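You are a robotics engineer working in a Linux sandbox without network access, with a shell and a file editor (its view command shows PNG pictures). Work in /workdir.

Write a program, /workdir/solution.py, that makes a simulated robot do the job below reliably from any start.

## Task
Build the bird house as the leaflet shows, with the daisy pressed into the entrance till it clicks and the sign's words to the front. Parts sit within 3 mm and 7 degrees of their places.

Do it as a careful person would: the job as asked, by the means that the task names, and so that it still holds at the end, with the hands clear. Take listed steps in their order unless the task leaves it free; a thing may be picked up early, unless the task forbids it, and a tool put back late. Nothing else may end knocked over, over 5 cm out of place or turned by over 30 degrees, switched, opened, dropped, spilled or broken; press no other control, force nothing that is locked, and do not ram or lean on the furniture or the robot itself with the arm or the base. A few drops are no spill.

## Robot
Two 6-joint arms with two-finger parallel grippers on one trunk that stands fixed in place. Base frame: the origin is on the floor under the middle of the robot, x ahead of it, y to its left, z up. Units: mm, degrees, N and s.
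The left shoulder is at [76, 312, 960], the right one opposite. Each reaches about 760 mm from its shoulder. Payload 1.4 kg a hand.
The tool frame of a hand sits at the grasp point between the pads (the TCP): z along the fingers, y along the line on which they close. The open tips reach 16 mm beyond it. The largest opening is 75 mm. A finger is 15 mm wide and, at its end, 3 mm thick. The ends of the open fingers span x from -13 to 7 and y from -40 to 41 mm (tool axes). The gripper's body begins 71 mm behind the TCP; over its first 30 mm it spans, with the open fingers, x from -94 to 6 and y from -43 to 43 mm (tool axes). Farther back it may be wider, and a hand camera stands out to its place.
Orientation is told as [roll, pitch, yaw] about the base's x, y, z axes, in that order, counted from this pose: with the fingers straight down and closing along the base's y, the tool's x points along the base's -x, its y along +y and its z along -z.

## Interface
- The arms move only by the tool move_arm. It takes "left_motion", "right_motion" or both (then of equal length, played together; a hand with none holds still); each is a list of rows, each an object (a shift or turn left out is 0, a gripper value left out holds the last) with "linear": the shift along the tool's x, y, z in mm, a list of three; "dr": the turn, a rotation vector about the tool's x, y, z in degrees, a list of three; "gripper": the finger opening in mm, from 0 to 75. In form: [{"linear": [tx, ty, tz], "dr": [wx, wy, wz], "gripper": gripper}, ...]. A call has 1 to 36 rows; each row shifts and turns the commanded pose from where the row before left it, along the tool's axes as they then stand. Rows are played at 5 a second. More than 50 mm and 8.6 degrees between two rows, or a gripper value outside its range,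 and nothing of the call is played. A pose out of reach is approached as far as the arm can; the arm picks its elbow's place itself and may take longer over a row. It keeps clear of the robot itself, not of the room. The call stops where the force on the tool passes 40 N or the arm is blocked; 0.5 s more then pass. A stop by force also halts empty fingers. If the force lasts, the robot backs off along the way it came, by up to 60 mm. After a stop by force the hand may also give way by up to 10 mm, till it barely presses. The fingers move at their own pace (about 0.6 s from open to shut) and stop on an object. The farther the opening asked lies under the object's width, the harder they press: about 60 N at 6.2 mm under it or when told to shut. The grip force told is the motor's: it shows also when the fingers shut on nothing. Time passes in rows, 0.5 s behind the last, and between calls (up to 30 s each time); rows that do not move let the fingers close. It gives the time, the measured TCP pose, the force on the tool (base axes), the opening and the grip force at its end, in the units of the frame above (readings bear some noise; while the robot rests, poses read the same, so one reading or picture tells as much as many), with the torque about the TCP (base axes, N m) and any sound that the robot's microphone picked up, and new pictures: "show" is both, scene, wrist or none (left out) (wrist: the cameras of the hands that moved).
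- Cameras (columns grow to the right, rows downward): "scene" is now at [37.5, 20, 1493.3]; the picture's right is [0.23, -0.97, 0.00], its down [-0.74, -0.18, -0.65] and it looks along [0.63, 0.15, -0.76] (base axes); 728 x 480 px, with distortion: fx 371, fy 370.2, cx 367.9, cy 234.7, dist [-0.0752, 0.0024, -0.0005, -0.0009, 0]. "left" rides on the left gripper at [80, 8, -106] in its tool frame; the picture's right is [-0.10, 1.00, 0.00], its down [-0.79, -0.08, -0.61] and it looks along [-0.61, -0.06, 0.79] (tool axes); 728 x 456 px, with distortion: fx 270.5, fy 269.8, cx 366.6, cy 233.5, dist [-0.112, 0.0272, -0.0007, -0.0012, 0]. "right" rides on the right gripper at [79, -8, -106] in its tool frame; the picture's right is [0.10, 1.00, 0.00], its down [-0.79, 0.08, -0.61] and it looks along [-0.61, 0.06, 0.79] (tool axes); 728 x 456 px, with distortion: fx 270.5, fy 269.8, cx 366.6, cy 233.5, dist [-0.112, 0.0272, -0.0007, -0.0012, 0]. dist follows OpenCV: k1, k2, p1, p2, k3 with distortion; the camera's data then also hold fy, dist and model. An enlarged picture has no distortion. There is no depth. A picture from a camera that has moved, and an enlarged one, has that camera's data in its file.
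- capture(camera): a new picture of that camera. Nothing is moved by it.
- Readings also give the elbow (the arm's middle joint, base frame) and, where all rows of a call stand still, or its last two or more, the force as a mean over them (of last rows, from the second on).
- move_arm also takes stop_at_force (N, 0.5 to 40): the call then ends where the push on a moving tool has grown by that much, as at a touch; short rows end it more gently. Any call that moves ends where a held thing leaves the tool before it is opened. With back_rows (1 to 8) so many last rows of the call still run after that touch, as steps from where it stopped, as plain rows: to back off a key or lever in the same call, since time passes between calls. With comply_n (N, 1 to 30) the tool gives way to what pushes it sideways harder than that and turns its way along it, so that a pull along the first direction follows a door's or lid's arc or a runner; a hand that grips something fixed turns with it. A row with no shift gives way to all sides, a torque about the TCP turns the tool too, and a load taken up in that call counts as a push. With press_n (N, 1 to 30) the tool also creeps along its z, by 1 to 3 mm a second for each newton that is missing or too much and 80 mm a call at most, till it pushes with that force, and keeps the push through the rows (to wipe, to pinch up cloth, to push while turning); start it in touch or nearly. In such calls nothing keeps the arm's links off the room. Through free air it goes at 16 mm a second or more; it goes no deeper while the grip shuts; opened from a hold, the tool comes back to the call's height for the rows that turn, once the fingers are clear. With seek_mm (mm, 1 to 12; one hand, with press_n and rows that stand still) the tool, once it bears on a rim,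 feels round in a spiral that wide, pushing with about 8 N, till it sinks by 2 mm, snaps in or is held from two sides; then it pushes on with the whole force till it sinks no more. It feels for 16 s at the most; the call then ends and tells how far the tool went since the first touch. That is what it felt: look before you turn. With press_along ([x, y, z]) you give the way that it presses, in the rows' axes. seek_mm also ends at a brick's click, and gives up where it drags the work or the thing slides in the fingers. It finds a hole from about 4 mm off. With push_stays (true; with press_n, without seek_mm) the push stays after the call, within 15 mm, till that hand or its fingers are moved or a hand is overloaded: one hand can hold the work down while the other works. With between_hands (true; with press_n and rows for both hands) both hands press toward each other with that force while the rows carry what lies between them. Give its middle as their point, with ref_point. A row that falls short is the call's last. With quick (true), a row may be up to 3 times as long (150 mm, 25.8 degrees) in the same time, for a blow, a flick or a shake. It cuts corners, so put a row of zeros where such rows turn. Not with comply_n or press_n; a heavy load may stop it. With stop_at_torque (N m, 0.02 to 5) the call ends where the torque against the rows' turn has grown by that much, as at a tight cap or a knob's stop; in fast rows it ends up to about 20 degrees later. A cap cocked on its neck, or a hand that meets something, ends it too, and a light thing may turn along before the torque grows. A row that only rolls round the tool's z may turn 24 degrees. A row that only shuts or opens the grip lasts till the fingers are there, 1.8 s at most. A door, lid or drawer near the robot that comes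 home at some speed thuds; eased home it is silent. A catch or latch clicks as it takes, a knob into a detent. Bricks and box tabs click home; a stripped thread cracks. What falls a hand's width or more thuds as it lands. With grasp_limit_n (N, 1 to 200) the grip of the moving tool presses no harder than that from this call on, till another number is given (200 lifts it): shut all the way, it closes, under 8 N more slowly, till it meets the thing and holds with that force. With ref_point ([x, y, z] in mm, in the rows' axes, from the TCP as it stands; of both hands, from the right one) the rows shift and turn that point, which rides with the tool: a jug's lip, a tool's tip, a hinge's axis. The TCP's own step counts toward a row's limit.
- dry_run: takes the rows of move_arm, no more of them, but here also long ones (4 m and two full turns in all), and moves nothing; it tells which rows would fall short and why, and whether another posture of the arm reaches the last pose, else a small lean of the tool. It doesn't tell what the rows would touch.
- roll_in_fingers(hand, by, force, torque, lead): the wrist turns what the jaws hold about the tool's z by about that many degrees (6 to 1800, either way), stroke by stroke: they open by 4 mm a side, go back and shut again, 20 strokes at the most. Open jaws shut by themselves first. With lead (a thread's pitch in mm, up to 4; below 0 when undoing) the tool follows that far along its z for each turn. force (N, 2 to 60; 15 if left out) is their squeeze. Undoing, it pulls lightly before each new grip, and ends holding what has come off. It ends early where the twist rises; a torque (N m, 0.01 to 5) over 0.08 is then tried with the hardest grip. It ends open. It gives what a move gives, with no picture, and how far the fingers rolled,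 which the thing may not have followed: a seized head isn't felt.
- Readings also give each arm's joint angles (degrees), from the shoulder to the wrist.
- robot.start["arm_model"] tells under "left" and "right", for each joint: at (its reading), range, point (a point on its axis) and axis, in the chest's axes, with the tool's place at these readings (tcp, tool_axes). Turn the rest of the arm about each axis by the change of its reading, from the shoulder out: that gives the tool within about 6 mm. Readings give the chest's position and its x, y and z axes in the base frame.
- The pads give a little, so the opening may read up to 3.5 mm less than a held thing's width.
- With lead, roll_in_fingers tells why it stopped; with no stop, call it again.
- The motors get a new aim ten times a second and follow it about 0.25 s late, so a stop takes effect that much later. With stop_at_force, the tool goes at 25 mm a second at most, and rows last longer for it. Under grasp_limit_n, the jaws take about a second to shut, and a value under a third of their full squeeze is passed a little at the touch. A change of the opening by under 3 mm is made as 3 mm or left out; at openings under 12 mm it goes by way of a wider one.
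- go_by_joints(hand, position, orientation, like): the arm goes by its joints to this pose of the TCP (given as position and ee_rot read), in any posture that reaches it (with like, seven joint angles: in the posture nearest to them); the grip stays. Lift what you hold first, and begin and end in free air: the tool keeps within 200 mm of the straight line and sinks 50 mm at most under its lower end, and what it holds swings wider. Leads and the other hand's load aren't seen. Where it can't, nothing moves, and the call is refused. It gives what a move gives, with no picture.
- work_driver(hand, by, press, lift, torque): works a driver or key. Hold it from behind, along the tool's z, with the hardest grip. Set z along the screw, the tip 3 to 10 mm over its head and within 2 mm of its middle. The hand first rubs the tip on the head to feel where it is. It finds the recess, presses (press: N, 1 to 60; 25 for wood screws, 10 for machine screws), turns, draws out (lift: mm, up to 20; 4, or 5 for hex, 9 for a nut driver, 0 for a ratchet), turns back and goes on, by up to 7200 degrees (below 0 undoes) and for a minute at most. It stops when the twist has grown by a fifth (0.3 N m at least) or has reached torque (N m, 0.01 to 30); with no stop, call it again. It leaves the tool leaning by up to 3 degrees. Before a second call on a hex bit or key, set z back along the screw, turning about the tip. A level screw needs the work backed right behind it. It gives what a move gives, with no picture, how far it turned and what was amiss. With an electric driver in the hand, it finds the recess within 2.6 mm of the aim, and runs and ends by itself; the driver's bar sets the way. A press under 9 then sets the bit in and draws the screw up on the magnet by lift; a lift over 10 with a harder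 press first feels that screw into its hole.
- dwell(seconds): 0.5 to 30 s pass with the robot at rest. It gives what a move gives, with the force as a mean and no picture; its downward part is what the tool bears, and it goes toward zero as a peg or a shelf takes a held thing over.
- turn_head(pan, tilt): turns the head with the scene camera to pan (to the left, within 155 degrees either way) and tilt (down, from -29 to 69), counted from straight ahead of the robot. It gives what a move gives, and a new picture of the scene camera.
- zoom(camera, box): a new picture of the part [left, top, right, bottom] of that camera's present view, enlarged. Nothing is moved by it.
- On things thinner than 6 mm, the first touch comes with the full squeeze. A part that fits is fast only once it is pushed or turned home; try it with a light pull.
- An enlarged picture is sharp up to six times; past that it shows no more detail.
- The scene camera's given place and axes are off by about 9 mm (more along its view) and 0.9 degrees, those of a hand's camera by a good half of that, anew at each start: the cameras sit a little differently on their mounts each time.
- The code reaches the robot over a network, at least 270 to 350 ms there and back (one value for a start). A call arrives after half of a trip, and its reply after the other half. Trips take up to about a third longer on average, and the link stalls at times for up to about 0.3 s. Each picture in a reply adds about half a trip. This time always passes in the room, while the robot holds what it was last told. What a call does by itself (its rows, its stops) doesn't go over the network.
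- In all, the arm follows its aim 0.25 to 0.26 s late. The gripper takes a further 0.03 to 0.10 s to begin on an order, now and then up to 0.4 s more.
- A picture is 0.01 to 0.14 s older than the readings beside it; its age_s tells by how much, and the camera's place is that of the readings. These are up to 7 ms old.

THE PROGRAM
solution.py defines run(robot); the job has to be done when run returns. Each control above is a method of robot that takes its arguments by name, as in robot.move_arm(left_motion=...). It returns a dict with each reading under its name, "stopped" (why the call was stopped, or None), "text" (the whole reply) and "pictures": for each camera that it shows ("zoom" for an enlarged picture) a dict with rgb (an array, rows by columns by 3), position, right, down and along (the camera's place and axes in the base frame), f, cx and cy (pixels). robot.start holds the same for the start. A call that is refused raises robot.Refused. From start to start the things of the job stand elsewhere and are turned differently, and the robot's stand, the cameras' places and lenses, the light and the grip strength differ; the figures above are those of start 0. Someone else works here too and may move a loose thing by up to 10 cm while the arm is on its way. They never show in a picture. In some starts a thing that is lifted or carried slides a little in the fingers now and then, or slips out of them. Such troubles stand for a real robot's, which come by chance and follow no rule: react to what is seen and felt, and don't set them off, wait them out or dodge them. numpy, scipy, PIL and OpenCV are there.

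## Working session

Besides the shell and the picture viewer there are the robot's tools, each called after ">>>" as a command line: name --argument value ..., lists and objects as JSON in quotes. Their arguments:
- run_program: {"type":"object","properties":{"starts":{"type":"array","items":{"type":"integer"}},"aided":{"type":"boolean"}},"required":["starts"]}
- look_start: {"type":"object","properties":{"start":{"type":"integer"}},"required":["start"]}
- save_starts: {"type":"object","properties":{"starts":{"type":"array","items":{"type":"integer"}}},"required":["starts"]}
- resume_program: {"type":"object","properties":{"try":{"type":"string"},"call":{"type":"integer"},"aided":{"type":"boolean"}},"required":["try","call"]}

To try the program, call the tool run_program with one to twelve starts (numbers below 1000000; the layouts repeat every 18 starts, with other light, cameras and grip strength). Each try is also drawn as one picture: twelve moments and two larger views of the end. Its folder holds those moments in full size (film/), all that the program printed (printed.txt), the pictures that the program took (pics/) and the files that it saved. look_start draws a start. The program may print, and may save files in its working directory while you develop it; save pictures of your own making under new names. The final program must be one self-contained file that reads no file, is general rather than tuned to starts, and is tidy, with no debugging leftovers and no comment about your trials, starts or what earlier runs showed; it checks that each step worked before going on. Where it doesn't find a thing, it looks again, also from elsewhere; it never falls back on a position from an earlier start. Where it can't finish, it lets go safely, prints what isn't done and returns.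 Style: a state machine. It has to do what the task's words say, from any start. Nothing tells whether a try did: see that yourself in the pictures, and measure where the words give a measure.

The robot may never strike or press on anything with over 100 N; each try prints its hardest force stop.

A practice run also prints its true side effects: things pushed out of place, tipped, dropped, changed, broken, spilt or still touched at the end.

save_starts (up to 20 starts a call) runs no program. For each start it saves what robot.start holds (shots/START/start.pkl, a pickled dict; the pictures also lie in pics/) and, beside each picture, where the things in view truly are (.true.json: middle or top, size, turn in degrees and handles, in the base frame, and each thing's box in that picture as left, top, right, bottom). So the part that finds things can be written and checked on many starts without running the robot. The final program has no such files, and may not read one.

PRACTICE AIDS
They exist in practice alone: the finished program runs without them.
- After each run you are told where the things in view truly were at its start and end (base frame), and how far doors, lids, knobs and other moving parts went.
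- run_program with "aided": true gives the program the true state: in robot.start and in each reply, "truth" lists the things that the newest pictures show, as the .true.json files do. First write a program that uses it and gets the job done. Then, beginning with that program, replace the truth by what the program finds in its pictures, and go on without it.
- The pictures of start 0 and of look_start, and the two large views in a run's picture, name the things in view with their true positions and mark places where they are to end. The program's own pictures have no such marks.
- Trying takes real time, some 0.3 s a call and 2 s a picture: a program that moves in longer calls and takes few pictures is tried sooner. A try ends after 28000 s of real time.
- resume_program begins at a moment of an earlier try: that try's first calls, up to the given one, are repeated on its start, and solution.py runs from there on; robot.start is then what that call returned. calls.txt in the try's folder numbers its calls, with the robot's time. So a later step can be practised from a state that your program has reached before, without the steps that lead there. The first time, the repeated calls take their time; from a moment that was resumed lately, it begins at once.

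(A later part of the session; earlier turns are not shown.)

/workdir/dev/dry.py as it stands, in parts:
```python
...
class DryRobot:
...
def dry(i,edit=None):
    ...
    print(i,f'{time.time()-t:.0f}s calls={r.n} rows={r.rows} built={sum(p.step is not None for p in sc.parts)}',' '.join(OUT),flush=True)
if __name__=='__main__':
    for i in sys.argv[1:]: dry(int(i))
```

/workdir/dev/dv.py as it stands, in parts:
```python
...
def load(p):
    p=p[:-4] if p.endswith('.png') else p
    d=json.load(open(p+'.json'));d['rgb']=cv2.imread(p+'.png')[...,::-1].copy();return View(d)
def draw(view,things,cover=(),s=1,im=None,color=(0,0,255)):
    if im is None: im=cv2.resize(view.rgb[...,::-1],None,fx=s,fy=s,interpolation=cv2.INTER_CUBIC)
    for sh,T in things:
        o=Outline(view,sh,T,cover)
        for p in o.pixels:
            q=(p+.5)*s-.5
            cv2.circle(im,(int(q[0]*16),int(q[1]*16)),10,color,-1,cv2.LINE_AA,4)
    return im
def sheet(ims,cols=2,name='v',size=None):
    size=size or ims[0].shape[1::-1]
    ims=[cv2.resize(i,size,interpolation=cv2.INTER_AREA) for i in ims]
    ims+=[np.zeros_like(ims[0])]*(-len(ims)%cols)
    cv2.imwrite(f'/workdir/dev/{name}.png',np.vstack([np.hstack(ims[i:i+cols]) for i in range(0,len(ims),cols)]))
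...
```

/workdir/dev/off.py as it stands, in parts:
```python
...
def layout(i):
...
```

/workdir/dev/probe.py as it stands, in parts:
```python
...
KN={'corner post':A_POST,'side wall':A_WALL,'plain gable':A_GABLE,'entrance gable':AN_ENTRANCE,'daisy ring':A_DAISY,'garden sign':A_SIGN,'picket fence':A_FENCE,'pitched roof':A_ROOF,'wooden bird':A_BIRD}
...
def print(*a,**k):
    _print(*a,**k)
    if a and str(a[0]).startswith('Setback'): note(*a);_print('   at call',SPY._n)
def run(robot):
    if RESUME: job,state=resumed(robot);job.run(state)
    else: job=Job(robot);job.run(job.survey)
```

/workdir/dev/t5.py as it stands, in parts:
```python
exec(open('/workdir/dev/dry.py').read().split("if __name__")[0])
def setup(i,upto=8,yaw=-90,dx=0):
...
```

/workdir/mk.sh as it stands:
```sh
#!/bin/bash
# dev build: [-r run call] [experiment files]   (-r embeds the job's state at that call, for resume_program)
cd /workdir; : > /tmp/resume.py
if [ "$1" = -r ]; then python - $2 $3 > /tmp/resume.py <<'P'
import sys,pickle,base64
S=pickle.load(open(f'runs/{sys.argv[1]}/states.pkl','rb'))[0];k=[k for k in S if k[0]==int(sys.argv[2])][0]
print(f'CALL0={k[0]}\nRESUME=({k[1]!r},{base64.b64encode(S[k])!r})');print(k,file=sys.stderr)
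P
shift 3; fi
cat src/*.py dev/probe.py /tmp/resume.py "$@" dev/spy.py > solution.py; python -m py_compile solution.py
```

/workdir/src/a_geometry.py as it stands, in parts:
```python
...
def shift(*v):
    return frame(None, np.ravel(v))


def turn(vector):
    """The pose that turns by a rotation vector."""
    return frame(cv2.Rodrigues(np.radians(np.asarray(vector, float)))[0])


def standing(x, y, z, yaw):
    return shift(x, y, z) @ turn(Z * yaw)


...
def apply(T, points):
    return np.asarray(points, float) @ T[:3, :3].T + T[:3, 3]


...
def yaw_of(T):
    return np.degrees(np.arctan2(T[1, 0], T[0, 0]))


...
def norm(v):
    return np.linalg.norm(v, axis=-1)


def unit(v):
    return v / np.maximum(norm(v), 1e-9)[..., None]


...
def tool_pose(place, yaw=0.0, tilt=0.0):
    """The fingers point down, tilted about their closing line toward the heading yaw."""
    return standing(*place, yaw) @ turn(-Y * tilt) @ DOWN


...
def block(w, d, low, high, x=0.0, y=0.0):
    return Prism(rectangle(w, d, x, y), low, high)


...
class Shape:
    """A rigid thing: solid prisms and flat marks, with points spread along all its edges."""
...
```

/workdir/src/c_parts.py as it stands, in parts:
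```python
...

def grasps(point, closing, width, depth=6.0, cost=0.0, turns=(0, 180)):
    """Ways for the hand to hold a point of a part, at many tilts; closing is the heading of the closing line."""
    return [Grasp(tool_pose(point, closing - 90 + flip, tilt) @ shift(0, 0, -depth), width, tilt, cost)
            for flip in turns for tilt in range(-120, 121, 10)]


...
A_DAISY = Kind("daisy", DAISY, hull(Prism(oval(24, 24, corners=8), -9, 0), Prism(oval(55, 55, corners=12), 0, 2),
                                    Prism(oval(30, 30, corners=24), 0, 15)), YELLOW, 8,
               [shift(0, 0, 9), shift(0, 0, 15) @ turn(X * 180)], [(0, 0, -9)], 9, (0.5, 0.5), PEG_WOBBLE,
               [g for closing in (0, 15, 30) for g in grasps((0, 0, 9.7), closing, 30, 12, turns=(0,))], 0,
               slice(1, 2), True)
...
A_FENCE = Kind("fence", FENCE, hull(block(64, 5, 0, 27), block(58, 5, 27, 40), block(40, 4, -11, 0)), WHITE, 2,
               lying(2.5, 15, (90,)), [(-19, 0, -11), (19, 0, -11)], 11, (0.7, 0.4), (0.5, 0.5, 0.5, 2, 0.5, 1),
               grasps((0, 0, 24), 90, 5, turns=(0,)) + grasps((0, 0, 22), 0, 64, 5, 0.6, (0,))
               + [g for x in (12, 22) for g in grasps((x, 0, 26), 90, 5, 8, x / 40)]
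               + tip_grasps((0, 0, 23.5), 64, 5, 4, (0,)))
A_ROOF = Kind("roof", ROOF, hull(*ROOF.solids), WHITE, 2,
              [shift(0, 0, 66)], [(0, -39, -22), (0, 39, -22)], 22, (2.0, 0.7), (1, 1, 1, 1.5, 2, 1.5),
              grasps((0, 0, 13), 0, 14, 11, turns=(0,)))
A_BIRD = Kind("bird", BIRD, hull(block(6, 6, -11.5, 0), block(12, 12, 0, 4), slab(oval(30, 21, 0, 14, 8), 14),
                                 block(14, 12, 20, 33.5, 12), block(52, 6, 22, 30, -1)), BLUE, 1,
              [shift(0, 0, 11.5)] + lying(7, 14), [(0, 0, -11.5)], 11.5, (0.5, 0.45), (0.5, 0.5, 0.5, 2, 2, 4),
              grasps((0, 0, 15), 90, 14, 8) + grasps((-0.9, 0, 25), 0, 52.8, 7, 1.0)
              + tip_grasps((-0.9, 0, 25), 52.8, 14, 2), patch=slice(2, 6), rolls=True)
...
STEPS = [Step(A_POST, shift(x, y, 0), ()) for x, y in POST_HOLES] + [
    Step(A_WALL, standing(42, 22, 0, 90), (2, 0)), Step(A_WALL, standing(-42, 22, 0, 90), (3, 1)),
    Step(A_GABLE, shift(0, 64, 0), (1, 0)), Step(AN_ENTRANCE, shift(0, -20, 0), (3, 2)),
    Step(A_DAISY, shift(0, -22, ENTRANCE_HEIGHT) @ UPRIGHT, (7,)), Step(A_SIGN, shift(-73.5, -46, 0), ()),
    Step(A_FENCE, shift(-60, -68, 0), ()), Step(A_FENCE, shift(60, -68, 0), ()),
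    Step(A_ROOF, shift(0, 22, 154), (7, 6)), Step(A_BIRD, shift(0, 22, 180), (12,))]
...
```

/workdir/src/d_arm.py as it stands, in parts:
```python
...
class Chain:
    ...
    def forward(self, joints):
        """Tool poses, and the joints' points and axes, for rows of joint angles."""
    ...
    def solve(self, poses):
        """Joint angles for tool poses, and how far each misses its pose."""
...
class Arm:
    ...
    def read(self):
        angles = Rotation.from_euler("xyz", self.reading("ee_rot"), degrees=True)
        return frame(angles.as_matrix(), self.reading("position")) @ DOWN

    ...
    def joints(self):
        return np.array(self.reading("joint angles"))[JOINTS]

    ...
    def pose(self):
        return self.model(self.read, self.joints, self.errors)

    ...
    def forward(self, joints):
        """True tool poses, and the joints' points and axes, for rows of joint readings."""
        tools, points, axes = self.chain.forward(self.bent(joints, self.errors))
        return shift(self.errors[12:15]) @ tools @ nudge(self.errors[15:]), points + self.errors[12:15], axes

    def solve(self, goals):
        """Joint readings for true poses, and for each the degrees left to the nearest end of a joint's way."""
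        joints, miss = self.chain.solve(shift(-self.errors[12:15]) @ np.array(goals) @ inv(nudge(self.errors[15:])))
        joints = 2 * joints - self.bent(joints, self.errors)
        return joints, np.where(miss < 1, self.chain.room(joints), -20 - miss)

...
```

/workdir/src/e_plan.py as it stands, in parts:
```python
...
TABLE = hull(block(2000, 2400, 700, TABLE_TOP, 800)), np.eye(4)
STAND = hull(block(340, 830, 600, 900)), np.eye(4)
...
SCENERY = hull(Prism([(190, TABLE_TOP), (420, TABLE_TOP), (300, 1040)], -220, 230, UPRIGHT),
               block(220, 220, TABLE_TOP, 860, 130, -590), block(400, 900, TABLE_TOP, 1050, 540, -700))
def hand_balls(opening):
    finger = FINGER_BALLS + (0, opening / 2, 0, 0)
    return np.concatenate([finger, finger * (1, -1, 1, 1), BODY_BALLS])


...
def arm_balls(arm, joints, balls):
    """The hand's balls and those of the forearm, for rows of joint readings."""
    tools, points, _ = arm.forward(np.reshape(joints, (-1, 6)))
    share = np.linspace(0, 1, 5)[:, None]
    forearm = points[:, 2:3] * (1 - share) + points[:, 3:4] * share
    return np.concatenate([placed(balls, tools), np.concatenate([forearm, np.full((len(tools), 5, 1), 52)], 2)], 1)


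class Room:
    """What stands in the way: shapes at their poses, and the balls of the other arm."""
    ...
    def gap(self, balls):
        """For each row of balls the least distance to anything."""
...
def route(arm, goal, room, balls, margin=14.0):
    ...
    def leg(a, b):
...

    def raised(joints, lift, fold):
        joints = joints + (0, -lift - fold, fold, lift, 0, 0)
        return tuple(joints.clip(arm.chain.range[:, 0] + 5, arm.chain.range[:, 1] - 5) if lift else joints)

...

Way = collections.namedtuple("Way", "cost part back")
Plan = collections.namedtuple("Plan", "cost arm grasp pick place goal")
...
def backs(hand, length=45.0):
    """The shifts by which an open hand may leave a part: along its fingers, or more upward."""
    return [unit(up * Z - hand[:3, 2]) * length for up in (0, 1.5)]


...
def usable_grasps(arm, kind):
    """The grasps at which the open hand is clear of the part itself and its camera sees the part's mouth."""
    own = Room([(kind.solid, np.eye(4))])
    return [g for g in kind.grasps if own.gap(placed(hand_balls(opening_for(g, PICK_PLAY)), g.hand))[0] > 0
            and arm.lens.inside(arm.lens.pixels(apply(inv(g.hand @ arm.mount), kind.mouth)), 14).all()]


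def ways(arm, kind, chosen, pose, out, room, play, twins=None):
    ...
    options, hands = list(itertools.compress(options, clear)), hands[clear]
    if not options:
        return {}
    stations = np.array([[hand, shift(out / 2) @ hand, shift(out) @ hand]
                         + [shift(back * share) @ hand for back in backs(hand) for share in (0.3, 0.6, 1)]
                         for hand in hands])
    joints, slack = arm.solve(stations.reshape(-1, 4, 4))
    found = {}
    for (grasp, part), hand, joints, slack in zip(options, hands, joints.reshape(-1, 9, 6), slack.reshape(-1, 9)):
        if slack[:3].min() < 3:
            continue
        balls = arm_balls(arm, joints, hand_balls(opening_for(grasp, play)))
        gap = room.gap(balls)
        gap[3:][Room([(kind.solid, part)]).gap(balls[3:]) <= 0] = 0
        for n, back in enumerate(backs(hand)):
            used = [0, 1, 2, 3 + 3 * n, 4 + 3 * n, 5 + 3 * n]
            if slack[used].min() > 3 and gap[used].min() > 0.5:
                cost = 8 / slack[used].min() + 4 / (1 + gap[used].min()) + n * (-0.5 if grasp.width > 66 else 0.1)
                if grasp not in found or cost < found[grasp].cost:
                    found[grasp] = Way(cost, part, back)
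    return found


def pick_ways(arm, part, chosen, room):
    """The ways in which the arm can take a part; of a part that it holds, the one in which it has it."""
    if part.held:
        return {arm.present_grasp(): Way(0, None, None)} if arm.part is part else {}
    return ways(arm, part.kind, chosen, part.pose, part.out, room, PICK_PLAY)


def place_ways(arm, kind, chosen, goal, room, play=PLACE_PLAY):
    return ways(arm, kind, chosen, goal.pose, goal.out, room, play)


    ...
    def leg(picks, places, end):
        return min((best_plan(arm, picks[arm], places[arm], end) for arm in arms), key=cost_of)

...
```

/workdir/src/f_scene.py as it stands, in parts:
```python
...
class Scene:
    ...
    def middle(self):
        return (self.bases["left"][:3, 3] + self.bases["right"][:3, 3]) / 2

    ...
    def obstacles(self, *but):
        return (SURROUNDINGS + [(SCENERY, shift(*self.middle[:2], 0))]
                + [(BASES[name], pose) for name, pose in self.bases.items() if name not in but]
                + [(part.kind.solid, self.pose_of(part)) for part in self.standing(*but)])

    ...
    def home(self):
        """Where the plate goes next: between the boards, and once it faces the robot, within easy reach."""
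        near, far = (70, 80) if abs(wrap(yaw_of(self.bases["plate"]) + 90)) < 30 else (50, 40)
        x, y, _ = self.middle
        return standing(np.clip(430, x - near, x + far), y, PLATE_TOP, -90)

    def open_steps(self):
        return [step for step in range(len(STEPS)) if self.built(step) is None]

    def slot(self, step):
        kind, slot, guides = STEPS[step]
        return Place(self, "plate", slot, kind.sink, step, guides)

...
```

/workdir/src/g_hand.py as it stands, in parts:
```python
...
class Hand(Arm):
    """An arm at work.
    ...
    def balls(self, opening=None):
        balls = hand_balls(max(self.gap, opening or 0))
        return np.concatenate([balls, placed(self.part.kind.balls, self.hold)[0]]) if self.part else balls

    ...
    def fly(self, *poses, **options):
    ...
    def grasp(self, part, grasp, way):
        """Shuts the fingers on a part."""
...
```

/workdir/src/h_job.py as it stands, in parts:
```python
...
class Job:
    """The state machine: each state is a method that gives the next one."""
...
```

View /workdir/start0/pics/000_scene.png

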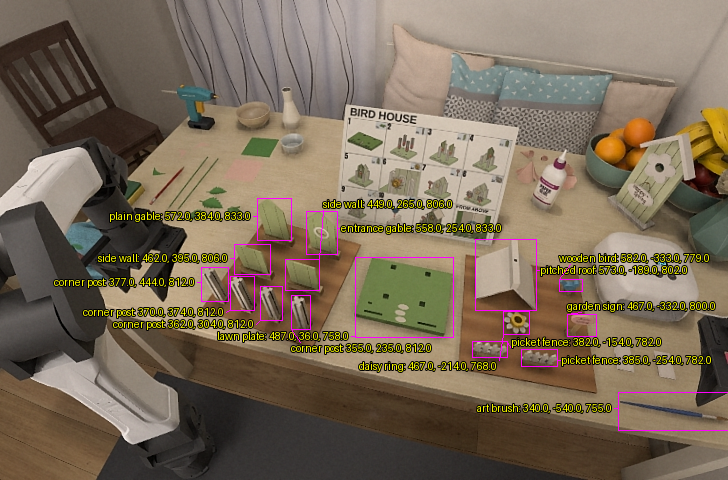

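```bash
cd /workdir; python - <<'E'
import re
p='src/e_plan.py';s=open(p).read()
a=s.index("    def raised(joints, lift, fold):");b=s.index("Way = collections")
s=s[:a]+'''    def climbs(joints):
        """Chains of postures that lead up from one, straight at first or not, each with its cost."""
        (lifted,), (room_left,) = arm.solve(shift(0, 0, 50) @ arm.forward(joints[None])[0])
        for cost, chain in [(0, [joints]), (12, [joints, lifted])][:1 + (room_left > 2)]:
            yield cost, list(map(tuple, chain))
            for lift, fold in itertools.product((4, 9, 15, 24, 35), (0, 18)):
                raised = chain[-1] + (0, -lift - fold, fold, lift, 0, 0)
                yield cost + lift + fold, list(map(tuple, chain + [raised.clip(*(arm.chain.range + (5, -5)).T)]))

    for _, stations in sorted((a + b, up + down[::-1]) for (a, up), (b, down) in itertools.product(*map(climbs, ends))):
        pairs = list(zip(stations, stations[1:]))
        if all(leg(*pair) is not None for pair in sorted(pairs, key=lambda pair: norm(np.subtract(*pair)))):
            return [pose for pair in pairs for pose in arm.forward(leg(*pair))[0]][:-1] + [goal]
    return None


'''+s[b:]
open(p,'w').write(s)
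E
cat > dev/t9.py <<'E'
exec(open('/workdir/dev/dry.py').read().split("if __name__")[0])
OUT=[]
def setup(i,upto):
    r=DryRobot(i);job=Job(r);sc=job.scene;P,BL,BR,parts=layout(i)
    if not any(k is A_BIRD for k,_ in parts): parts.append((A_BIRD,BR@shift(100,85,12)))
    if not any(k is A_ROOF for k,_ in parts): parts.append((A_ROOF,BR@shift(-45,80,66)))
    if not any(k is A_DAISY for k,_ in parts): parts.append((A_DAISY,BR@shift(-30,-30,9)))
    sc.bases.update(plate=standing(*P[:3,3],-90),left=BL,right=BR);sc.bases['plate']=sc.home()
    for n,p in enumerate(sc.parts):
        p.pose=parts.pop([k is p.kind for k,_ in parts].index(True))[1]
        if n<upto: p.step,p.seat=n,STEPS[n].slot
    sc.survey=lambda:None;job.unready=[]
    for h in job.hands: h.fly(h.parked)
    return job
def names(found):
    d={}
    for g,w in found.items(): d.setdefault((round(g.width),round(float(apply(g.hand,(0,0,0))[0]/4)) if g.width<10 else 0,round(yaw_of(g.hand@turn(Z*90))/90)%4),[]).append(g.tilt)
    return {k:sorted(v) for k,v in d.items()}
if __name__=='__main__':
    step=int(sys.argv[1])
    for i in map(int,sys.argv[2:]):
        job=setup(i,step);sc=job.scene;kind=STEPS[step].kind
        print('layout',i,'plate',sc.bases['plate'][:2,3],'mid',sc.middle[:2])
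        for part in [p for p in sc.parts if p.kind is kind and p.step is None]:
            room=job.hands[0].room(part)
            for h in job.hands:
                print(' pick',part.pose[:3,3],round(yaw_of(part.pose)),h.name,names(pick_ways(h,part,usable_grasps(h,kind),room)))
        for st in [s for s in sc.open_steps() if STEPS[s].kind is kind]:
            for h in job.hands: print(' place',st,h.name,names(place_ways(h,kind,usable_grasps(h,kind),sc.slot(st),room)))
E
OMP_NUM_THREADS=1 python dev/t9.py 10 0 1 3 13; ./mk.sh
```

```text
layout 0 plate [430.    45.78] mid [485.31  45.78]
 pick [ 382. -154.  768.] -89 left {(5, -1, 1): [20], (5, 4, 1): [30], (64, 0, 0): [30, 40, 40, 50, 50, 60]}
 pick [ 382. -154.  768.] -89 right {(5, -1, 1): [20, 30, 40], (5, 0, 1): [-10, 0, 10], (5, 2, 1): [20, 30], (5, 4, 3): [-30, 20, 30, 40], (5, 5, 1): [10, 20], (5, 4, 1): [-20, 30], (5, 6, 3): [0, 10, 20, 30], (5, 3, 1): [-10, 0, 10], (5, 3, 3): [-10, 0, 10], (64, 0, 0): [-20, -10, 0, 10, 20, 30, 40, 40, 50, 50, 60], (5, 7, 3): [40, 50], (5, 5, 3): [-20, -10, 50], (5, 6, 1): [-20, -10, 0], (5, 1, 1): [-30, -20], (5, 2, 3): [-30, -20]}
 pick [ 385. -254.  768.] -89 left {(5, 4, 3): [40], (5, 7, 3): [40, 50], (5, 5, 3): [50]}
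 pick [ 385. -254.  768.] -89 right {(5, -1, 1): [20, 30, 40, 50], (5, 0, 1): [-10, 0, 10], (5, 2, 1): [20, 30, 40], (5, 4, 3): [-50, -40, -30, 20, 30, 40], (5, 5, 1): [-50, 10, 20], (5, 4, 1): [-40, -30, -20, 30, 40, 50], (5, 6, 3): [0, 10, 20, 30], (5, 3, 1): [-10, 0, 10], (5, 3, 3): [-10, 0, 10], (64, 0, 0): [-20, -10, 0, 10, 20, 30, 40, 40, 50, 50, 60], (5, 7, 3): [40], (5, 1, 1): [-50, -40, -30, -20, 50], (5, 5, 3): [-20, -10, 50], (5, 6, 1): [-30, -20, -10, 0], (5, 2, 3): [-40, -30, -20], (5, 7, 1): [-50, -40], (5, 1, 3): [-50]}
 place 10 left {(64, 0, 0): [40, 40]}
 place 10 right {(64, 0, 0): [40, 40]}
 place 11 left {(5, 5, 1): [10], (64, 0, 0): [40, 40], (5, 3, 1): [0], (5, 0, 1): [-10], (5, 6, 1): [0]}
 place 11 right {(5, 4, 3): [30, 40], (5, 6, 3): [30], (5, 2, 1): [40], (5, 7, 3): [40], (64, 0, 0): [40, 40]}
layout 1 plate [430.    55.16] mid [404.06  55.16]
 pick [ 299. -159.  768.] -89 left {(5, -1, 1): [20, 30, 40, 50], (5, 0, 1): [10], (5, 2, 1): [20, 30, 40], (5, 4, 3): [20, 30, 40], (5, 5, 1): [20], (5, 4, 1): [30, 40, 50, 60], (5, 6, 3): [10, 20, 30], (5, 3, 3): [10], (5, 7, 3): [40, 50, 60], (5, 1, 1): [50, 60], (5, 5, 3): [50, 60], (64, 0, 0): [-10, 0]}
 pick [ 299. -159.  768.] -89 right {(5, -1, 1): [20, 30, 40], (5, 0, 1): [-10, 0, 10], (5, 2, 1): [20, 30], (5, 4, 3): [-50, -40, -30, 20, 30, 40], (5, 5, 1): [10, 20], (5, 4, 1): [-40, -30, -20, 30], (5, 6, 3): [0, 10, 20, 30], (5, 3, 1): [-10, 0, 10], (5, 3, 3): [-10, 0, 10], (5, 7, 3): [40, 50], (5, 5, 3): [-20, -10, 50], (5, 6, 1): [-30, -20, -10, 0], (64, 0, 0): [-20, -10, 0], (5, 1, 1): [-50, -40, -30, -20], (5, 2, 3): [-40, -30, -20], (5, 7, 1): [-40], (5, 1, 3): [-50]}
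 pick [ 302. -259.  768.] -89 left {(5, -1, 1): [40], (5, 4, 3): [30, 40], (5, 6, 3): [30], (5, 7, 3): [40, 50, 60], (5, 5, 3): [50]}
 pick [ 302. -259.  768.] -89 right {(5, -1, 1): [20, 30, 40], (5, 0, 1): [-10, 0, 10], (5, 2, 1): [20, 30, 40], (5, 4, 3): [-50, -40, -30, 20, 30, 40], (5, 5, 1): [-50, 10, 20], (5, 4, 1): [-40, -30, -20, 30, 40, 50], (5, 6, 3): [0, 10, 20, 30], (5, 3, 1): [-10, 0, 10], (5, 3, 3): [-10, 0, 10], (5, 7, 3): [40], (5, 1, 1): [-50, -40, -30, -20, 50], (5, 6, 1): [-30, -20, -10, 0], (64, 0, 0): [-30, -20, -10, 0], (5, 5, 3): [-20, -10], (5, 2, 3): [-40, -30, -20], (5, 7, 1): [-50, -40], (5, 1, 3): [-50]}
 place 10 left {(64, 0, 0): [40, 40]}
 place 10 right {(64, 0, 0): [40, 40]}
 place 11 left {(5, 5, 1): [10], (64, 0, 0): [40, 40], (5, 3, 1): [-10, 0], (5, 0, 1): [-10], (5, 6, 1): [0]}
 place 11 right {(5, -1, 1): [40, 50], (5, 4, 3): [30, 40], (5, 6, 3): [30], (5, 2, 1): [40], (5, 7, 3): [40, 50], (64, 0, 0): [40, 40], (5, 1, 1): [50], (5, 5, 3): [50], (5, 4, 1): [50]}
layout 3 plate [420.04  18.72] mid [340.04  18.72]
 pick [ 252. -172.  768.] -96 left {(5, -1, 1): [20, 30, 40, 50], (5, 0, 1): [10], (5, 2, 1): [20, 30, 40], (5, 4, 3): [20, 30, 40], (5, 5, 1): [20], (5, 4, 1): [30, 40, 50, 60], (5, 6, 3): [10, 20, 30], (5, 3, 1): [10], (5, 3, 3): [10], (5, 7, 3): [40, 50, 60], (5, 1, 1): [50, 60], (5, 5, 3): [50, 60]}
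 pick [ 252. -172.  768.] -96 right {(5, -1, 1): [20, 30, 40], (5, 0, 1): [-10, 0, 10], (5, 2, 1): [20, 30], (5, 4, 3): [-50, -40, -30, 20, 30, 40], (5, 5, 1): [10, 20], (5, 4, 1): [-40, -30, -20, 30], (5, 6, 3): [0, 10, 20, 30], (5, 3, 1): [-10, 0, 10], (5, 3, 3): [-10, 0, 10], (5, 7, 3): [40, 50], (5, 5, 3): [-20, -10, 50], (5, 6, 1): [-30, -20, -10, 0], (5, 1, 1): [-50, -40, -30, -20], (64, 0, 0): [-20, -10], (5, 2, 3): [-40, -30, -20], (5, 7, 1): [-40], (5, 1, 3): [-50]}
 pick [ 241. -271.  768.] -96 left {(5, -1, 1): [30, 40], (5, 4, 3): [30, 40], (5, 6, 3): [30], (5, 7, 3): [40, 50, 60], (5, 5, 3): [50]}
 pick [ 241. -271.  768.] -96 right {(5, -1, 1): [20, 30, 40], (5, 0, 1): [-10, 0, 10], (5, 2, 1): [20, 30, 40], (5, 4, 3): [-50, -40, -30, 20, 30, 40], (5, 5, 1): [-50, 10, 20], (5, 4, 1): [-40, -30, -20, 30, 40, 50], (5, 6, 3): [0, 10, 20, 30], (5, 3, 1): [-10, 0, 10], (5, 3, 3): [-10, 0, 10], (5, 6, 1): [-30, -20, -10, 0], (5, 5, 3): [-20, -10], (5, 1, 1): [-50, -40, -30, -20], (5, 2, 3): [-40, -30, -20], (64, 0, 0): [-40, -30, -20], (5, 7, 1): [-50, -40], (5, 1, 3): [-50]}
 place 10 left {}
 place 10 right {}
 place 11 left {(5, 5, 1): [10], (5, 3, 1): [0], (5, 6, 1): [0]}
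 place 11 right {(5, -1, 1): [40], (5, 4, 3): [30], (5, 6, 3): [30], (5, 2, 1): [40], (5, 1, 1): [50], (5, 4, 1): [-40, 50], (5, 6, 1): [-30]}
layout 13 plate [430.   -51.49] mid [386.4  -51.49]
 pick [ 276. -250.  768.] -91 left {(5, -1, 1): [30, 40, 50], (5, 2, 1): [30, 40], (5, 4, 3): [30, 40], (5, 6, 3): [30], (5, 4, 1): [40, 50, 60], (5, 7, 3): [40, 50, 60], (5, 1, 1): [50, 60], (5, 5, 3): [50, 60]}
 pick [ 276. -250.  768.] -91 right {(5, -1, 1): [20, 30, 40], (5, 0, 1): [-10, 0, 10], (5, 2, 1): [20, 30], (5, 4, 3): [-50, -40, -30, 20, 30, 40], (5, 5, 1): [-50, 10, 20], (5, 4, 1): [-40, -30, -20, 30], (5, 6, 3): [0, 10, 20, 30], (5, 3, 1): [-10, 0, 10], (5, 3, 3): [-10, 0, 10], (5, 7, 3): [40], (5, 6, 1): [-30, -20, -10, 0], (5, 5, 3): [-20, -10], (5, 1, 1): [-50, -40, -30, -20], (64, 0, 0): [-20, -10], (5, 2, 3): [-40, -30, -20], (5, 7, 1): [-50, -40], (5, 1, 3): [-50]}
 pick [ 275. -350.  768.] -91 left {(5, 5, 3): [50], (5, 7, 3): [50, 60]}
 pick [ 275. -350.  768.] -91 right {(5, -1, 1): [20, 30, 40], (5, 0, 1): [-10, 0, 10], (5, 2, 1): [20, 30], (5, 4, 3): [-50, -40, -30, 20, 30, 40], (5, 5, 1): [-50, 10, 20], (5, 4, 1): [-40, -30, -20, 30], (5, 6, 3): [0, 10, 20, 30], (5, 3, 1): [-10, 0, 10], (5, 3, 3): [-10, 0, 10], (5, 7, 3): [40], (5, 6, 1): [-30, -20, -10, 0], (5, 5, 3): [-20, -10], (5, 1, 1): [-50, -40, -30, -20], (64, 0, 0): [-40, -30, -20, -10], (5, 2, 3): [-40, -30, -20], (5, 7, 1): [-50, -40], (5, 1, 3): [-50]}
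 place 10 left {(64, 0, 0): [40, 40]}
 place 10 right {(64, 0, 0): [40, 40]}
 place 11 left {(64, 0, 0): [40, 40]}
 place 11 right {(5, -1, 1): [40, 50], (5, 4, 3): [-50, -40, -30, 30, 40], (5, 6, 3): [30], (5, 2, 1): [40], (5, 7, 3): [40, 50], (64, 0, 0): [40, 40], (5, 3, 1): [-10, 0], (5, 1, 1): [-40, -30, -20, 50], (5, 5, 3): [-20, 50], (5, 0, 1): [-10], (5, 6, 1): [-30, -20, -10, 0], (5, 4, 1): [-40, -30, -20, 50], (5, 2, 3): [-40, -30, -20]}
```

```bash
cd /workdir; cat > dev/t10.py <<'E'
exec(open('/workdir/dev/t9.py').read().split("if __name__")[0])
job=setup(3,10);sc=job.scene
print(job.hands[0].chain.range, job.hands[1].chain.range)
part=[p for p in sc.parts if p.kind is A_FENCE][0]
for x in (420,440):
  sc.bases['plate'][0,3]=x
  goal=sc.slot(10).pose
  for h in job.hands:
    for tilt in range(10,71,5):
        g=grasps((0,0,22),0,64,5,0,(0,))[0];hand=goal@tool_pose((0,0,22),90,tilt)@shift(0,0,-5)
        q,s=h.solve([hand]);b=arm_balls(h,q,hand_balls(72))
        obs=sc.obstacles(part);gaps=[Room([o]).gap(b)[0] for o in obs];k=np.argsort(gaps)[:2]
        nm=lambda o:'STAND' if o is STAND else 'TABLE' if o is TABLE else next((kk.name for kk in KN.values() if kk.solid is o[0]),'base')
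        print(x,h.name,tilt,q[0].round(0),s.round(1),[(nm(obs[j]),round(gaps[j],1)) for j in k])
E
OMP_NUM_THREADS=1 python dev/t10.py
```

```text
Traceback (most recent call last):
  File "/workdir/dev/t10.py", line 1, in <module>
    exec(open('/workdir/dev/t9.py').read().split("if __name__")[0])
    ~~~~^^^^^^^^^^^^^^^^^^^^^^^^^^^^^^^^^^^^^^^^^^^^^^^^^^^^^^^^^^^
  File "<string>", line 1
    exec(open('/workdir/dev/dry.py').read().split("
                                                  ^
SyntaxError: unterminated string literal (detected at line 1)
```

View /workdir/start0/pics/000_right.png

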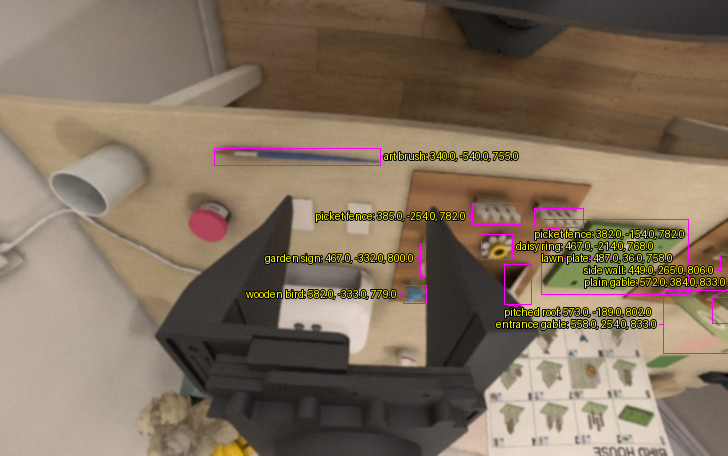

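```bash
cd /workdir; python - <<'E'
s=open('dev/dry.py').read().replace("if __name__=='__main__':\n    for i in sys.argv[1:]: dry(int(i))\n","")
open('dev/drylib.py','w').write(s)
open('dev/dry.py','w').write("exec(open('/workdir/dev/drylib.py').read())\nfor i in sys.argv[1:]: dry(int(i))\n")
t=open('dev/t9.py').read().split('\n',1)[1];a,b=t.split("if __name__=='__main__':")
open('dev/drylib.py','a').write('\n'+a)
open('dev/t9.py','w').write("exec(open('/workdir/dev/drylib.py').read())\nif 1:"+b)
t=open('dev/t10.py').read().split('\n',1)[1]
open('dev/t10.py','w').write("exec(open('/workdir/dev/drylib.py').read())\n"+t)
E
OMP_NUM_THREADS=1 python dev/t10.py
```

```text
[[-148.  173.]
 [ -88.  118.]
 [   2.  175.]
 [ -88.   88.]
 [   2.  178.]
 [-118.  118.]] [[-148.  173.]
 [ -88.  118.]
 [   2.  175.]
 [ -88.   88.]
 [   2.  178.]
 [-118.  118.]]
420 left 10 [ 36.  32. 107.  33.  96.  35.] [45.9] [('plain gable', np.float64(-9.2)), ('daisy', np.float64(-8.8))]
420 left 15 [ 37.  29. 112.  27.  99.  36.] [48.5] [('plain gable', np.float64(-12.5)), ('daisy', np.float64(-6.7))]
420 left 20 [ 39.  27. 117.  21. 102.  37.] [50.9] [('daisy', np.float64(-9.1)), ('plain gable', np.float64(-5.6))]
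420 left 25 [ 40.  24. 121.  15. 106.  38.] [53.2] [('plain gable', np.float64(-13.0)), ('daisy', np.float64(-5.6))]
420 left 30 [ 42.  23. 126.   8. 110.  38.] [49.1] [('plain gable', np.float64(-3.8)), ('sign', np.float64(-0.7))]
420 left 35 [ 44.  21. 130.   2. 113.  38.] [44.8] [('sign', np.float64(0.9)), ('daisy', np.float64(2.6))]
420 left 40 [ 46.  20. 134.  -5. 117.  38.] [40.8] [('sign', np.float64(4.1)), ('STAND', np.float64(6.0))]
420 left 45 [ 48.  20. 138. -12. 121.  38.] [37.] [('STAND', np.float64(3.4)), ('sign', np.float64(7.3))]
420 left 50 [ 49.  21. 142. -20. 126.  37.] [33.5] [('STAND', np.float64(1.9)), ('base', np.float64(9.3))]
420 left 55 [ 51.  23. 145. -29. 130.  36.] [30.3] [('STAND', np.float64(1.6)), ('TABLE', np.float64(6.8))]
420 left 60 [ 53.  25. 148. -39. 134.  34.] [27.5] [('TABLE', np.float64(-6.4)), ('STAND', np.float64(2.5))]
420 left 65 [ 55.  29. 150. -50. 138.  31.] [25.1] [('TABLE', np.float64(-19.6)), ('STAND', np.float64(-3.9))]
420 left 70 [ 57.  34. 152. -62. 142.  27.] [23.3] [('TABLE', np.float64(-32.5)), ('STAND', np.float64(-23.1))]
420 right 10 [51. 55. 65. 53. 98. 51.] [25.1] [('plain gable', np.float64(-9.2)), ('daisy', np.float64(-8.8))]
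420 right 15 [ 53.  52.  72.  47. 102.  52.] [28.3] [('plain gable', np.float64(-12.5)), ('daisy', np.float64(-6.7))]
420 right 20 [ 54.  49.  77.  42. 106.  52.] [31.1] [('daisy', np.float64(-9.1)), ('plain gable', np.float64(-5.6))]
420 right 25 [ 56.  47.  82.  36. 110.  53.] [33.6] [('plain gable', np.float64(-13.0)), ('daisy', np.float64(-5.6))]
420 right 30 [ 57.  45.  87.  31. 115.  53.] [36.] [('plain gable', np.float64(-3.8)), ('sign', np.float64(-0.7))]
420 right 35 [ 59.  43.  91.  26. 119.  53.] [38.1] [('sign', np.float64(0.9)), ('daisy', np.float64(2.6))]
420 right 40 [ 60.  42.  95.  20. 124.  53.] [40.1] [('sign', np.float64(4.0)), ('STAND', np.float64(6.0))]
420 right 45 [ 62.  42.  99.  14. 129.  53.] [41.9] [('STAND', np.float64(3.4)), ('sign', np.float64(7.3))]
420 right 50 [ 63.  41. 102.   9. 133.  52.] [43.5] [('STAND', np.float64(1.9)), ('base', np.float64(9.3))]
420 right 55 [ 65.  42. 105.   2. 138.  51.] [40.1] [('STAND', np.float64(1.6)), ('TABLE', np.float64(6.8))]
420 right 60 [ 66.  42. 108.  -5. 143.  49.] [35.5] [('TABLE', np.float64(-6.4)), ('STAND', np.float64(2.5))]
420 right 65 [ 68.  43. 111. -13. 147.  46.] [31.] [('TABLE', np.float64(-19.6)), ('STAND', np.float64(-4.0))]
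420 right 70 [ 69.  45. 113. -23. 151.  42.] [26.8] [('TABLE', np.float64(-32.5)), ('STAND', np.float64(-13.0))]
440 left 10 [ 34.  35. 102.  35.  96.  34.] [43.4] [('plain gable', np.float64(-9.2)), ('daisy', np.float64(-8.8))]
440 left 15 [ 35.  32. 107.  28.  99.  35.] [46.2] [('plain gable', np.float64(-12.5)), ('daisy', np.float64(-6.7))]
440 left 20 [ 37.  29. 113.  22. 102.  35.] [48.8] [('daisy', np.float64(-9.1)), ('plain gable', np.float64(-5.6))]
440 left 25 [ 38.  27. 117.  16. 105.  36.] [51.2] [('plain gable', np.float64(-13.0)), ('daisy', np.float64(-5.5))]
440 left 30 [ 40.  25. 122.   9. 109.  36.] [52.8] [('plain gable', np.float64(-3.8)), ('sign', np.float64(-0.7))]
440 left 35 [ 42.  24. 127.   2. 112.  36.] [48.3] [('sign', np.float64(0.9)), ('daisy', np.float64(2.6))]
440 left 40 [ 43.  23. 131.  -5. 116.  36.] [44.1] [('sign', np.float64(4.0)), ('daisy', np.float64(8.4))]
440 left 45 [ 45.  22. 135. -13. 120.  35.] [40.1] [('sign', np.float64(7.3)), ('base', np.float64(8.9))]
440 left 50 [ 47.  23. 139. -21. 124.  34.] [36.4] [('base', np.float64(9.3)), ('sign', np.float64(9.7))]
440 left 55 [ 48.  24. 142. -30. 128.  33.] [33.] [('TABLE', np.float64(6.8)), ('base', np.float64(9.8))]
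440 left 60 [ 50.  27. 145. -40. 132.  31.] [30.1] [('TABLE', np.float64(-6.4)), ('base', np.float64(10.3))]
440 left 65 [ 52.  30. 147. -51. 135.  28.] [27.6] [('TABLE', np.float64(-19.6)), ('STAND', np.float64(1.1))]
440 left 70 [ 53.  35. 149. -63. 139.  24.] [24.7] [('TABLE', np.float64(-32.5)), ('STAND', np.float64(-20.0))]
440 right 10 [49. 59. 58. 56. 98. 49.] [21.7] [('plain gable', np.float64(-9.2)), ('daisy', np.float64(-8.8))]
440 right 15 [ 51.  55.  66.  50. 102.  50.] [25.4] [('plain gable', np.float64(-12.5)), ('daisy', np.float64(-6.7))]
440 right 20 [ 52.  52.  72.  43. 106.  50.] [28.6] [('daisy', np.float64(-9.1)), ('plain gable', np.float64(-5.6))]
440 right 25 [ 54.  49.  78.  37. 110.  51.] [31.5] [('plain gable', np.float64(-13.0)), ('daisy', np.float64(-5.6))]
440 right 30 [ 55.  47.  83.  32. 114.  51.] [34.1] [('plain gable', np.float64(-3.8)), ('sign', np.float64(-0.7))]
440 right 35 [ 57.  45.  88.  26. 119.  51.] [36.5] [('sign', np.float64(0.9)), ('daisy', np.float64(2.6))]
440 right 40 [ 58.  44.  92.  20. 123.  51.] [38.6] [('sign', np.float64(4.0)), ('daisy', np.float64(8.4))]
440 right 45 [ 60.  43.  96.  14. 128.  50.] [40.6] [('sign', np.float64(7.3)), ('base', np.float64(9.0))]
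440 right 50 [ 61.  43. 100.   8. 132.  49.] [42.4] [('base', np.float64(9.3)), ('sign', np.float64(9.7))]
440 right 55 [ 63.  43. 103.   1. 137.  48.] [41.4] [('TABLE', np.float64(6.8)), ('base', np.float64(9.8))]
440 right 60 [ 64.  43. 106.  -7. 141.  46.] [37.] [('TABLE', np.float64(-6.4)), ('base', np.float64(10.3))]
440 right 65 [ 65.  45. 109. -16. 145.  42.] [32.7] [('TABLE', np.float64(-19.6)), ('base', np.float64(10.9))]
440 right 70 [ 66.  46. 112. -26. 149.  38.] [28.6] [('TABLE', np.float64(-32.5)), ('STAND', np.float64(-1.3))]
```

```bash
cd /workdir; python - <<'E'
p='src/e_plan.py';s=open(p).read()
s=s.replace('''    """The shifts by which an open hand may leave a part: along its fingers, or more upward."""
    return [unit(up * Z - hand[:3, 2]) * length for up in (0, 1.5)]''','''    """The shifts by which an open hand may leave a part: along its fingers, more upward, or straight up."""
    return [unit(up * Z - hand[:3, 2]) * length for up in (0, 1.5, 50)]''')
s=s.replace("joints.reshape(-1, 9, 6), slack.reshape(-1, 9))","joints.reshape(-1, 12, 6), slack.reshape(-1, 12))")
s=s.replace("+ n * (-0.5 if grasp.width > 66 else 0.1)","+ 0.3 * abs(n - (grasp.width > 66))")
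open(p,'w').write(s)
p='src/c_parts.py';s=open(p).read()
s=s.replace('''def grasps(point, closing, width, depth=6.0, cost=0.0, turns=(0, 180)):''','''def grasps(point, closing, width, depth=6.0, cost=0.0, turns=(0, 180), tilts=range(-120, 121, 10)):''')
s=s.replace("for flip in turns for tilt in range(-120, 121, 10)]","for flip in turns for tilt in tilts]")
s=s.replace("grasps((0, 0, 22), 0, 64, 5, 0.6, (0,))","grasps((0, 0, 23.5), 0, 64, 7, 0.6, (0,), range(-60, 61, 5))")
open(p,'w').write(s)
E
cat >> dev/drylib.py <<'E'
PATIENCE=2
E
cat > dev/t11.py <<'E'
exec(open('/workdir/dev/drylib.py').read())
step=int(sys.argv[1])
for i in map(int,sys.argv[2:]):
    OUT=[];job=setup(i,step);t=time.time()
    globals()['print']=lambda *a,**k:OUT.append(str(a[0]))
    try: job.run(job.survey)
    except Exception: OUT.append(traceback.format_exc(limit=-3))
    del globals()['print']
    print(i,f'{time.time()-t:.0f}s',' '.join(OUT),flush=True)
E
export OMP_NUM_THREADS=1; (timeout 280 python dev/t11.py 8 1 3 13 4 > /tmp/a0 2>&1 &  timeout 280 python dev/t11.py 8 2 11 6 15 > /tmp/a1 2>&1; wait); cat /tmp/a0 /tmp/a1
```

```text
1 54s dai:R30/-20 ent:L4/70 NOWAY@park Setback: the right arm finds no clear way. sig:R48/50 fen:R5/40 fen:L64/40 fen:R5/30 roo:R14/40 Setback: the bird cannot be brought to its place. Setback: the bird cannot be brought to its place. Not done:
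3 19s dai:R30/-20 ent:L4/70 sig:R6/10 fen:R5/30 fen:R64/40 NOWAY@grasp Setback: the right arm finds no clear way. fen:R64/40 NOWAY@grasp Setback: the right arm finds no clear way. Not done:
13 27s dai:R30/-20 ent:L4/70 NOWAY@park Setback: the right arm finds no clear way. sig:R6/0 fen:R5/30 fen:R64/40 fen:R5/30 roo:R14/30 Setback: the bird cannot be brought to its place. Setback: the bird cannot be brought to its place. Not done:
4 23s dai:R30/-20 ent:L4/70 NOWAY@park Setback: the right arm finds no clear way. sig:R6/10 fen:R5/40 fen:R64/40 fen:R5/30 roo:R14/30 bir:R53/40 The bird house is built.
2 43s dai:R30/-10 ent:L4/70 sig:R48/50 fen:L64/40 fen:R5/40 roo:R14/50 Setback: the bird cannot be brought to its place. Setback: the bird cannot be brought to its place. Not done:
11 46s dai:R30/-10 ent:L4/70 sig:R48/50 fen:R64/40 fen:R64/40 roo:R14/40 Setback: the bird cannot be brought to its place. Setback: the bird cannot be brought to its place. Not done:
6 63s dai:R30/-30 ent:L4/70 NOWAY@carry Setback: the right arm finds no clear way. ent:L4/70 sig:R6/10 fen:R5/30 fen:L64/40 fen:R5/30 roo:R14/30 bir:R53/30 The bird house is built.
15 29s dai:R30/-20 ent:L4/70 NOWAY@park Setback: the right arm finds no clear way. sig:L6/60 fen:R5/40 fen:L64/40 fen:R5/40 roo:R14/40 bir:R14/20 bir:R53/40 The bird house is built.
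```

```bash
cd /workdir; cat > dev/t12.py <<'E'
exec(open('/workdir/dev/drylib.py').read())
class Stop(Exception): pass
def nm(o): return 'STAND' if o is STAND else 'TABLE' if o is TABLE else 'SCEN' if o[0] is SCENERY else next((kk.name for kk in KN.values() if kk.solid is o[0]),'base')
def _tr(s,*goals,opening=None):
    try: return _t(s,*goals,opening=opening)
    except Trouble:
        q0=s.joints;q1,sl=s.solve([goals[0]]);balls=s.balls(opening);obs=s.scene.obstacles()
        print(traceback.extract_stack()[-2].name,'from',q0,s.pose[:3,3],s.pose[:3,2],'to',q1,sl,goals[0][:3,3],goals[0][:3,2])
        for name,T in (('start',s.pose),('goal',goals[0])):
          for up in (0,10,20,30,50,80):
            q,sl=s.solve([shift(0,0,up)@T]);b=arm_balls(s,q,balls);gaps=[Room([o]).gap(b)[0] for o in obs];k=np.argsort(gaps)[:3]
            print('  ',name,up,q[0].round(0),sl.round(1),[(nm(obs[j]),round(float(gaps[j]),1)) for j in k],'all',s.room().gap(b))
        raise Stop
Hand.travel=_tr
for a in sys.argv[1:]:
    i,step=map(int,a.split(':'));job=setup(i,step)
    try: job.run(job.survey)
    except Stop: pass
E
export OMP_NUM_THREADS=1; timeout 280 python dev/t12.py 1:8 3:10 6:8
```

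```text
park from [ 66.14  25.02 128.47 -27.87 145.44  46.46] [344.74  50.12 868.83] [ 0.94  0.09 -0.33] to [[-58.76   6.57  88.55  84.88  90.    -3.76]] [3.12] [ 190. -520. 1020.] [ 0.  0. -1.]
   start 0 [ 66.  25. 128. -28. 145.  46.] [32.6] [('STAND', 5.1), ('daisy', 32.5), ('SCEN', 36.0)] all [5.07]
   start 10 [ 66.  23. 128. -26. 145.  46.] [32.6] [('STAND', 5.1), ('daisy', 35.0), ('SCEN', 36.0)] all [5.07]
   start 20 [ 66.  22. 127. -23. 145.  46.] [32.6] [('STAND', 5.1), ('TABLE', 36.0), ('SCEN', 36.0)] all [5.07]
   start 30 [ 66.  20. 127. -21. 145.  46.] [32.6] [('STAND', 5.1), ('TABLE', 36.0), ('SCEN', 36.0)] all [5.07]
   start 50 [ 66.  17. 125. -16. 145.  46.] [32.6] [('STAND', 5.1), ('TABLE', 36.0), ('SCEN', 36.0)] all [5.07]
   start 80 [ 66.  13. 122.  -9. 145.  46.] [32.6] [('STAND', 5.6), ('TABLE', 36.0), ('SCEN', 36.0)] all [5.63]
   goal 0 [-59.   7.  89.  85.  90.  -4.] [3.1] [('TABLE', 36.0), ('STAND', 36.0), ('SCEN', 36.0)] all [36.]
   goal 10 [-59.   7.  86.  87.  90.  -4.] [0.8] [('TABLE', 36.0), ('STAND', 36.0), ('SCEN', 36.0)] all [36.]
   goal 20 [-59.   7.  83.  90.  90.  -4.] [-1.6] [('TABLE', 36.0), ('STAND', 36.0), ('SCEN', 36.0)] all [36.]
   goal 30 [-59.   8.  80.  92.  90.  -4.] [-4.1] [('TABLE', 36.0), ('STAND', 36.0), ('SCEN', 36.0)] all [36.]
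   goal 50 [-59.  10.  73.  97.  90.  -4.] [-9.1] [('TABLE', 36.0), ('STAND', 36.0), ('SCEN', 36.0)] all [36.]
   goal 80 [-59.  13.  62. 105.  90.  -4.] [-17.4] [('TABLE', 36.0), ('STAND', 36.0), ('SCEN', 36.0)] all [36.]
grasp from [-58.75   6.53  88.55  84.92  90.    -3.75] [ 190. -520. 1020.] [-0.  0. -1.] to [[ 50.44  17.37 123.18  11.32 119.71  42.84]] [51.82] [346.98 -41.28 839.86] [ 0.64  0.   -0.77]
   start 0 [-59.   7.  89.  85.  90.  -4.] [3.1] [('TABLE', 36.0), ('STAND', 36.0), ('SCEN', 36.0)] all [36.]
   start 10 [-59.   7.  86.  87.  90.  -4.] [0.7] [('TABLE', 36.0), ('STAND', 36.0), ('SCEN', 36.0)] all [36.]
   start 20 [-59.   7.  83.  90.  90.  -4.] [-1.7] [('TABLE', 36.0), ('STAND', 36.0), ('SCEN', 36.0)] all [36.]
   start 30 [-59.   8.  80.  92.  90.  -4.] [-4.1] [('TABLE', 36.0), ('STAND', 36.0), ('SCEN', 36.0)] all [36.]
   start 50 [-59.  10.  73.  97.  90.  -4.] [-9.2] [('TABLE', 36.0), ('STAND', 36.0), ('SCEN', 36.0)] all [36.]
   start 80 [-59.  13.  62. 105.  90.  -4.] [-17.5] [('TABLE', 36.0), ('STAND', 36.0), ('SCEN', 36.0)] all [36.]
   goal 0 [ 50.  17. 123.  11. 120.  43.] [51.8] [('STAND', 4.2), ('daisy', 18.4), ('fence', 18.7)] all [4.18]
   goal 10 [ 50.  16. 122.  14. 120.  43.] [52.8] [('STAND', 4.2), ('daisy', 19.5), ('plain gable', 24.3)] all [4.18]
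   goal 20 [ 50.  15. 121.  16. 120.  43.] [53.1] [('STAND', 4.2), ('daisy', 20.5), ('post', 28.1)] all [4.18]
   goal 30 [ 50.  14. 120.  18. 120.  43.] [52.5] [('STAND', 4.3), ('daisy', 21.7), ('post', 28.5)] all [4.27]
   goal 50 [ 50.  12. 118.  23. 120.  43.] [51.3] [('STAND', 11.2), ('daisy', 29.8), ('post', 32.5)] all [11.21]
   goal 80 [ 50.   9. 113.  30. 120.  43.] [49.1] [('STAND', 33.5), ('TABLE', 36.0), ('SCEN', 36.0)] all [33.49]
carry from [-35.7   30.55 119.04  60.36  88.35   2.86] [ 203.66 -394.78  820.09] [-0.39  0.31 -0.87] to [[ 60.47  14.58 139.08 -21.83 133.61  48.89]] [35.92] [331.75  -4.27 855.8 ] [ 0.87  0.13 -0.48]
   start 0 [-36.  31. 119.  60.  88.   3.] [27.6] [('STAND', 1.8), ('sign', 10.5), ('fence', 32.6)] all [1.84]
   start 10 [-36.  29. 119.  62.  88.   3.] [25.6] [('STAND', 1.8), ('sign', 15.6), ('fence', 34.8)] all [1.84]
   start 20 [-36.  27. 118.  64.  88.   3.] [23.5] [('STAND', 1.8), ('sign', 19.8), ('SCEN', 36.0)] all [1.84]
   start 30 [-36.  26. 117.  67.  88.   3.] [21.4] [('STAND', 1.8), ('sign', 25.3), ('SCEN', 36.0)] all [1.84]
   start 50 [-36.  23. 116.  71.  88.   3.] [17.2] [('STAND', 1.8), ('TABLE', 36.0), ('SCEN', 36.0)] all [1.84]
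   start 80 [-36.  20. 113.  77.  88.   3.] [10.7] [('STAND', 1.8), ('TABLE', 36.0), ('SCEN', 36.0)] all [1.84]
   goal 0 [ 60.  15. 139. -22. 134.  49.] [35.9] [('STAND', -13.4), ('TABLE', 36.0), ('SCEN', 36.0)] all [-13.44]
   goal 10 [ 60.  13. 138. -19. 134.  49.] [36.6] [('STAND', -13.4), ('TABLE', 36.0), ('SCEN', 36.0)] all [-13.44]
   goal 20 [ 60.  11. 138. -16. 134.  49.] [37.4] [('STAND', -13.4), ('TABLE', 36.0), ('SCEN', 36.0)] all [-13.44]
   goal 30 [ 60.   9. 137. -14. 134.  49.] [38.3] [('STAND', -13.4), ('TABLE', 36.0), ('SCEN', 36.0)] all [-13.44]
   goal 50 [ 60.   6. 135.  -8. 134.  49.] [40.4] [('STAND', -13.4), ('TABLE', 36.0), ('SCEN', 36.0)] all [-13.44]
   goal 80 [ 60.   2. 131.  -1. 134.  49.] [44.2] [('STAND', -5.2), ('TABLE', 36.0), ('SCEN', 36.0)] all [-5.24]
```

```bash
cd /workdir; cat > dev/t13.py <<'E'
exec(open('/workdir/dev/dv.py').read())
S=Shape([block(340, 830, 860, 900)],(),8)
ims=[]
for p in ('shots/0/pics/000_scene','shots/0/pics/000_left','shots/0/pics/000_right','shots/3/pics/000_scene'):
    v=load(p);v.rgb=np.uint8(255*(v.rgb/255)**0.55);ims.append(draw(v,[(S,np.eye(4))]))
sheet(ims,2,size=(728,456))
E
python dev/t13.py
```

```text
(no output)
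```

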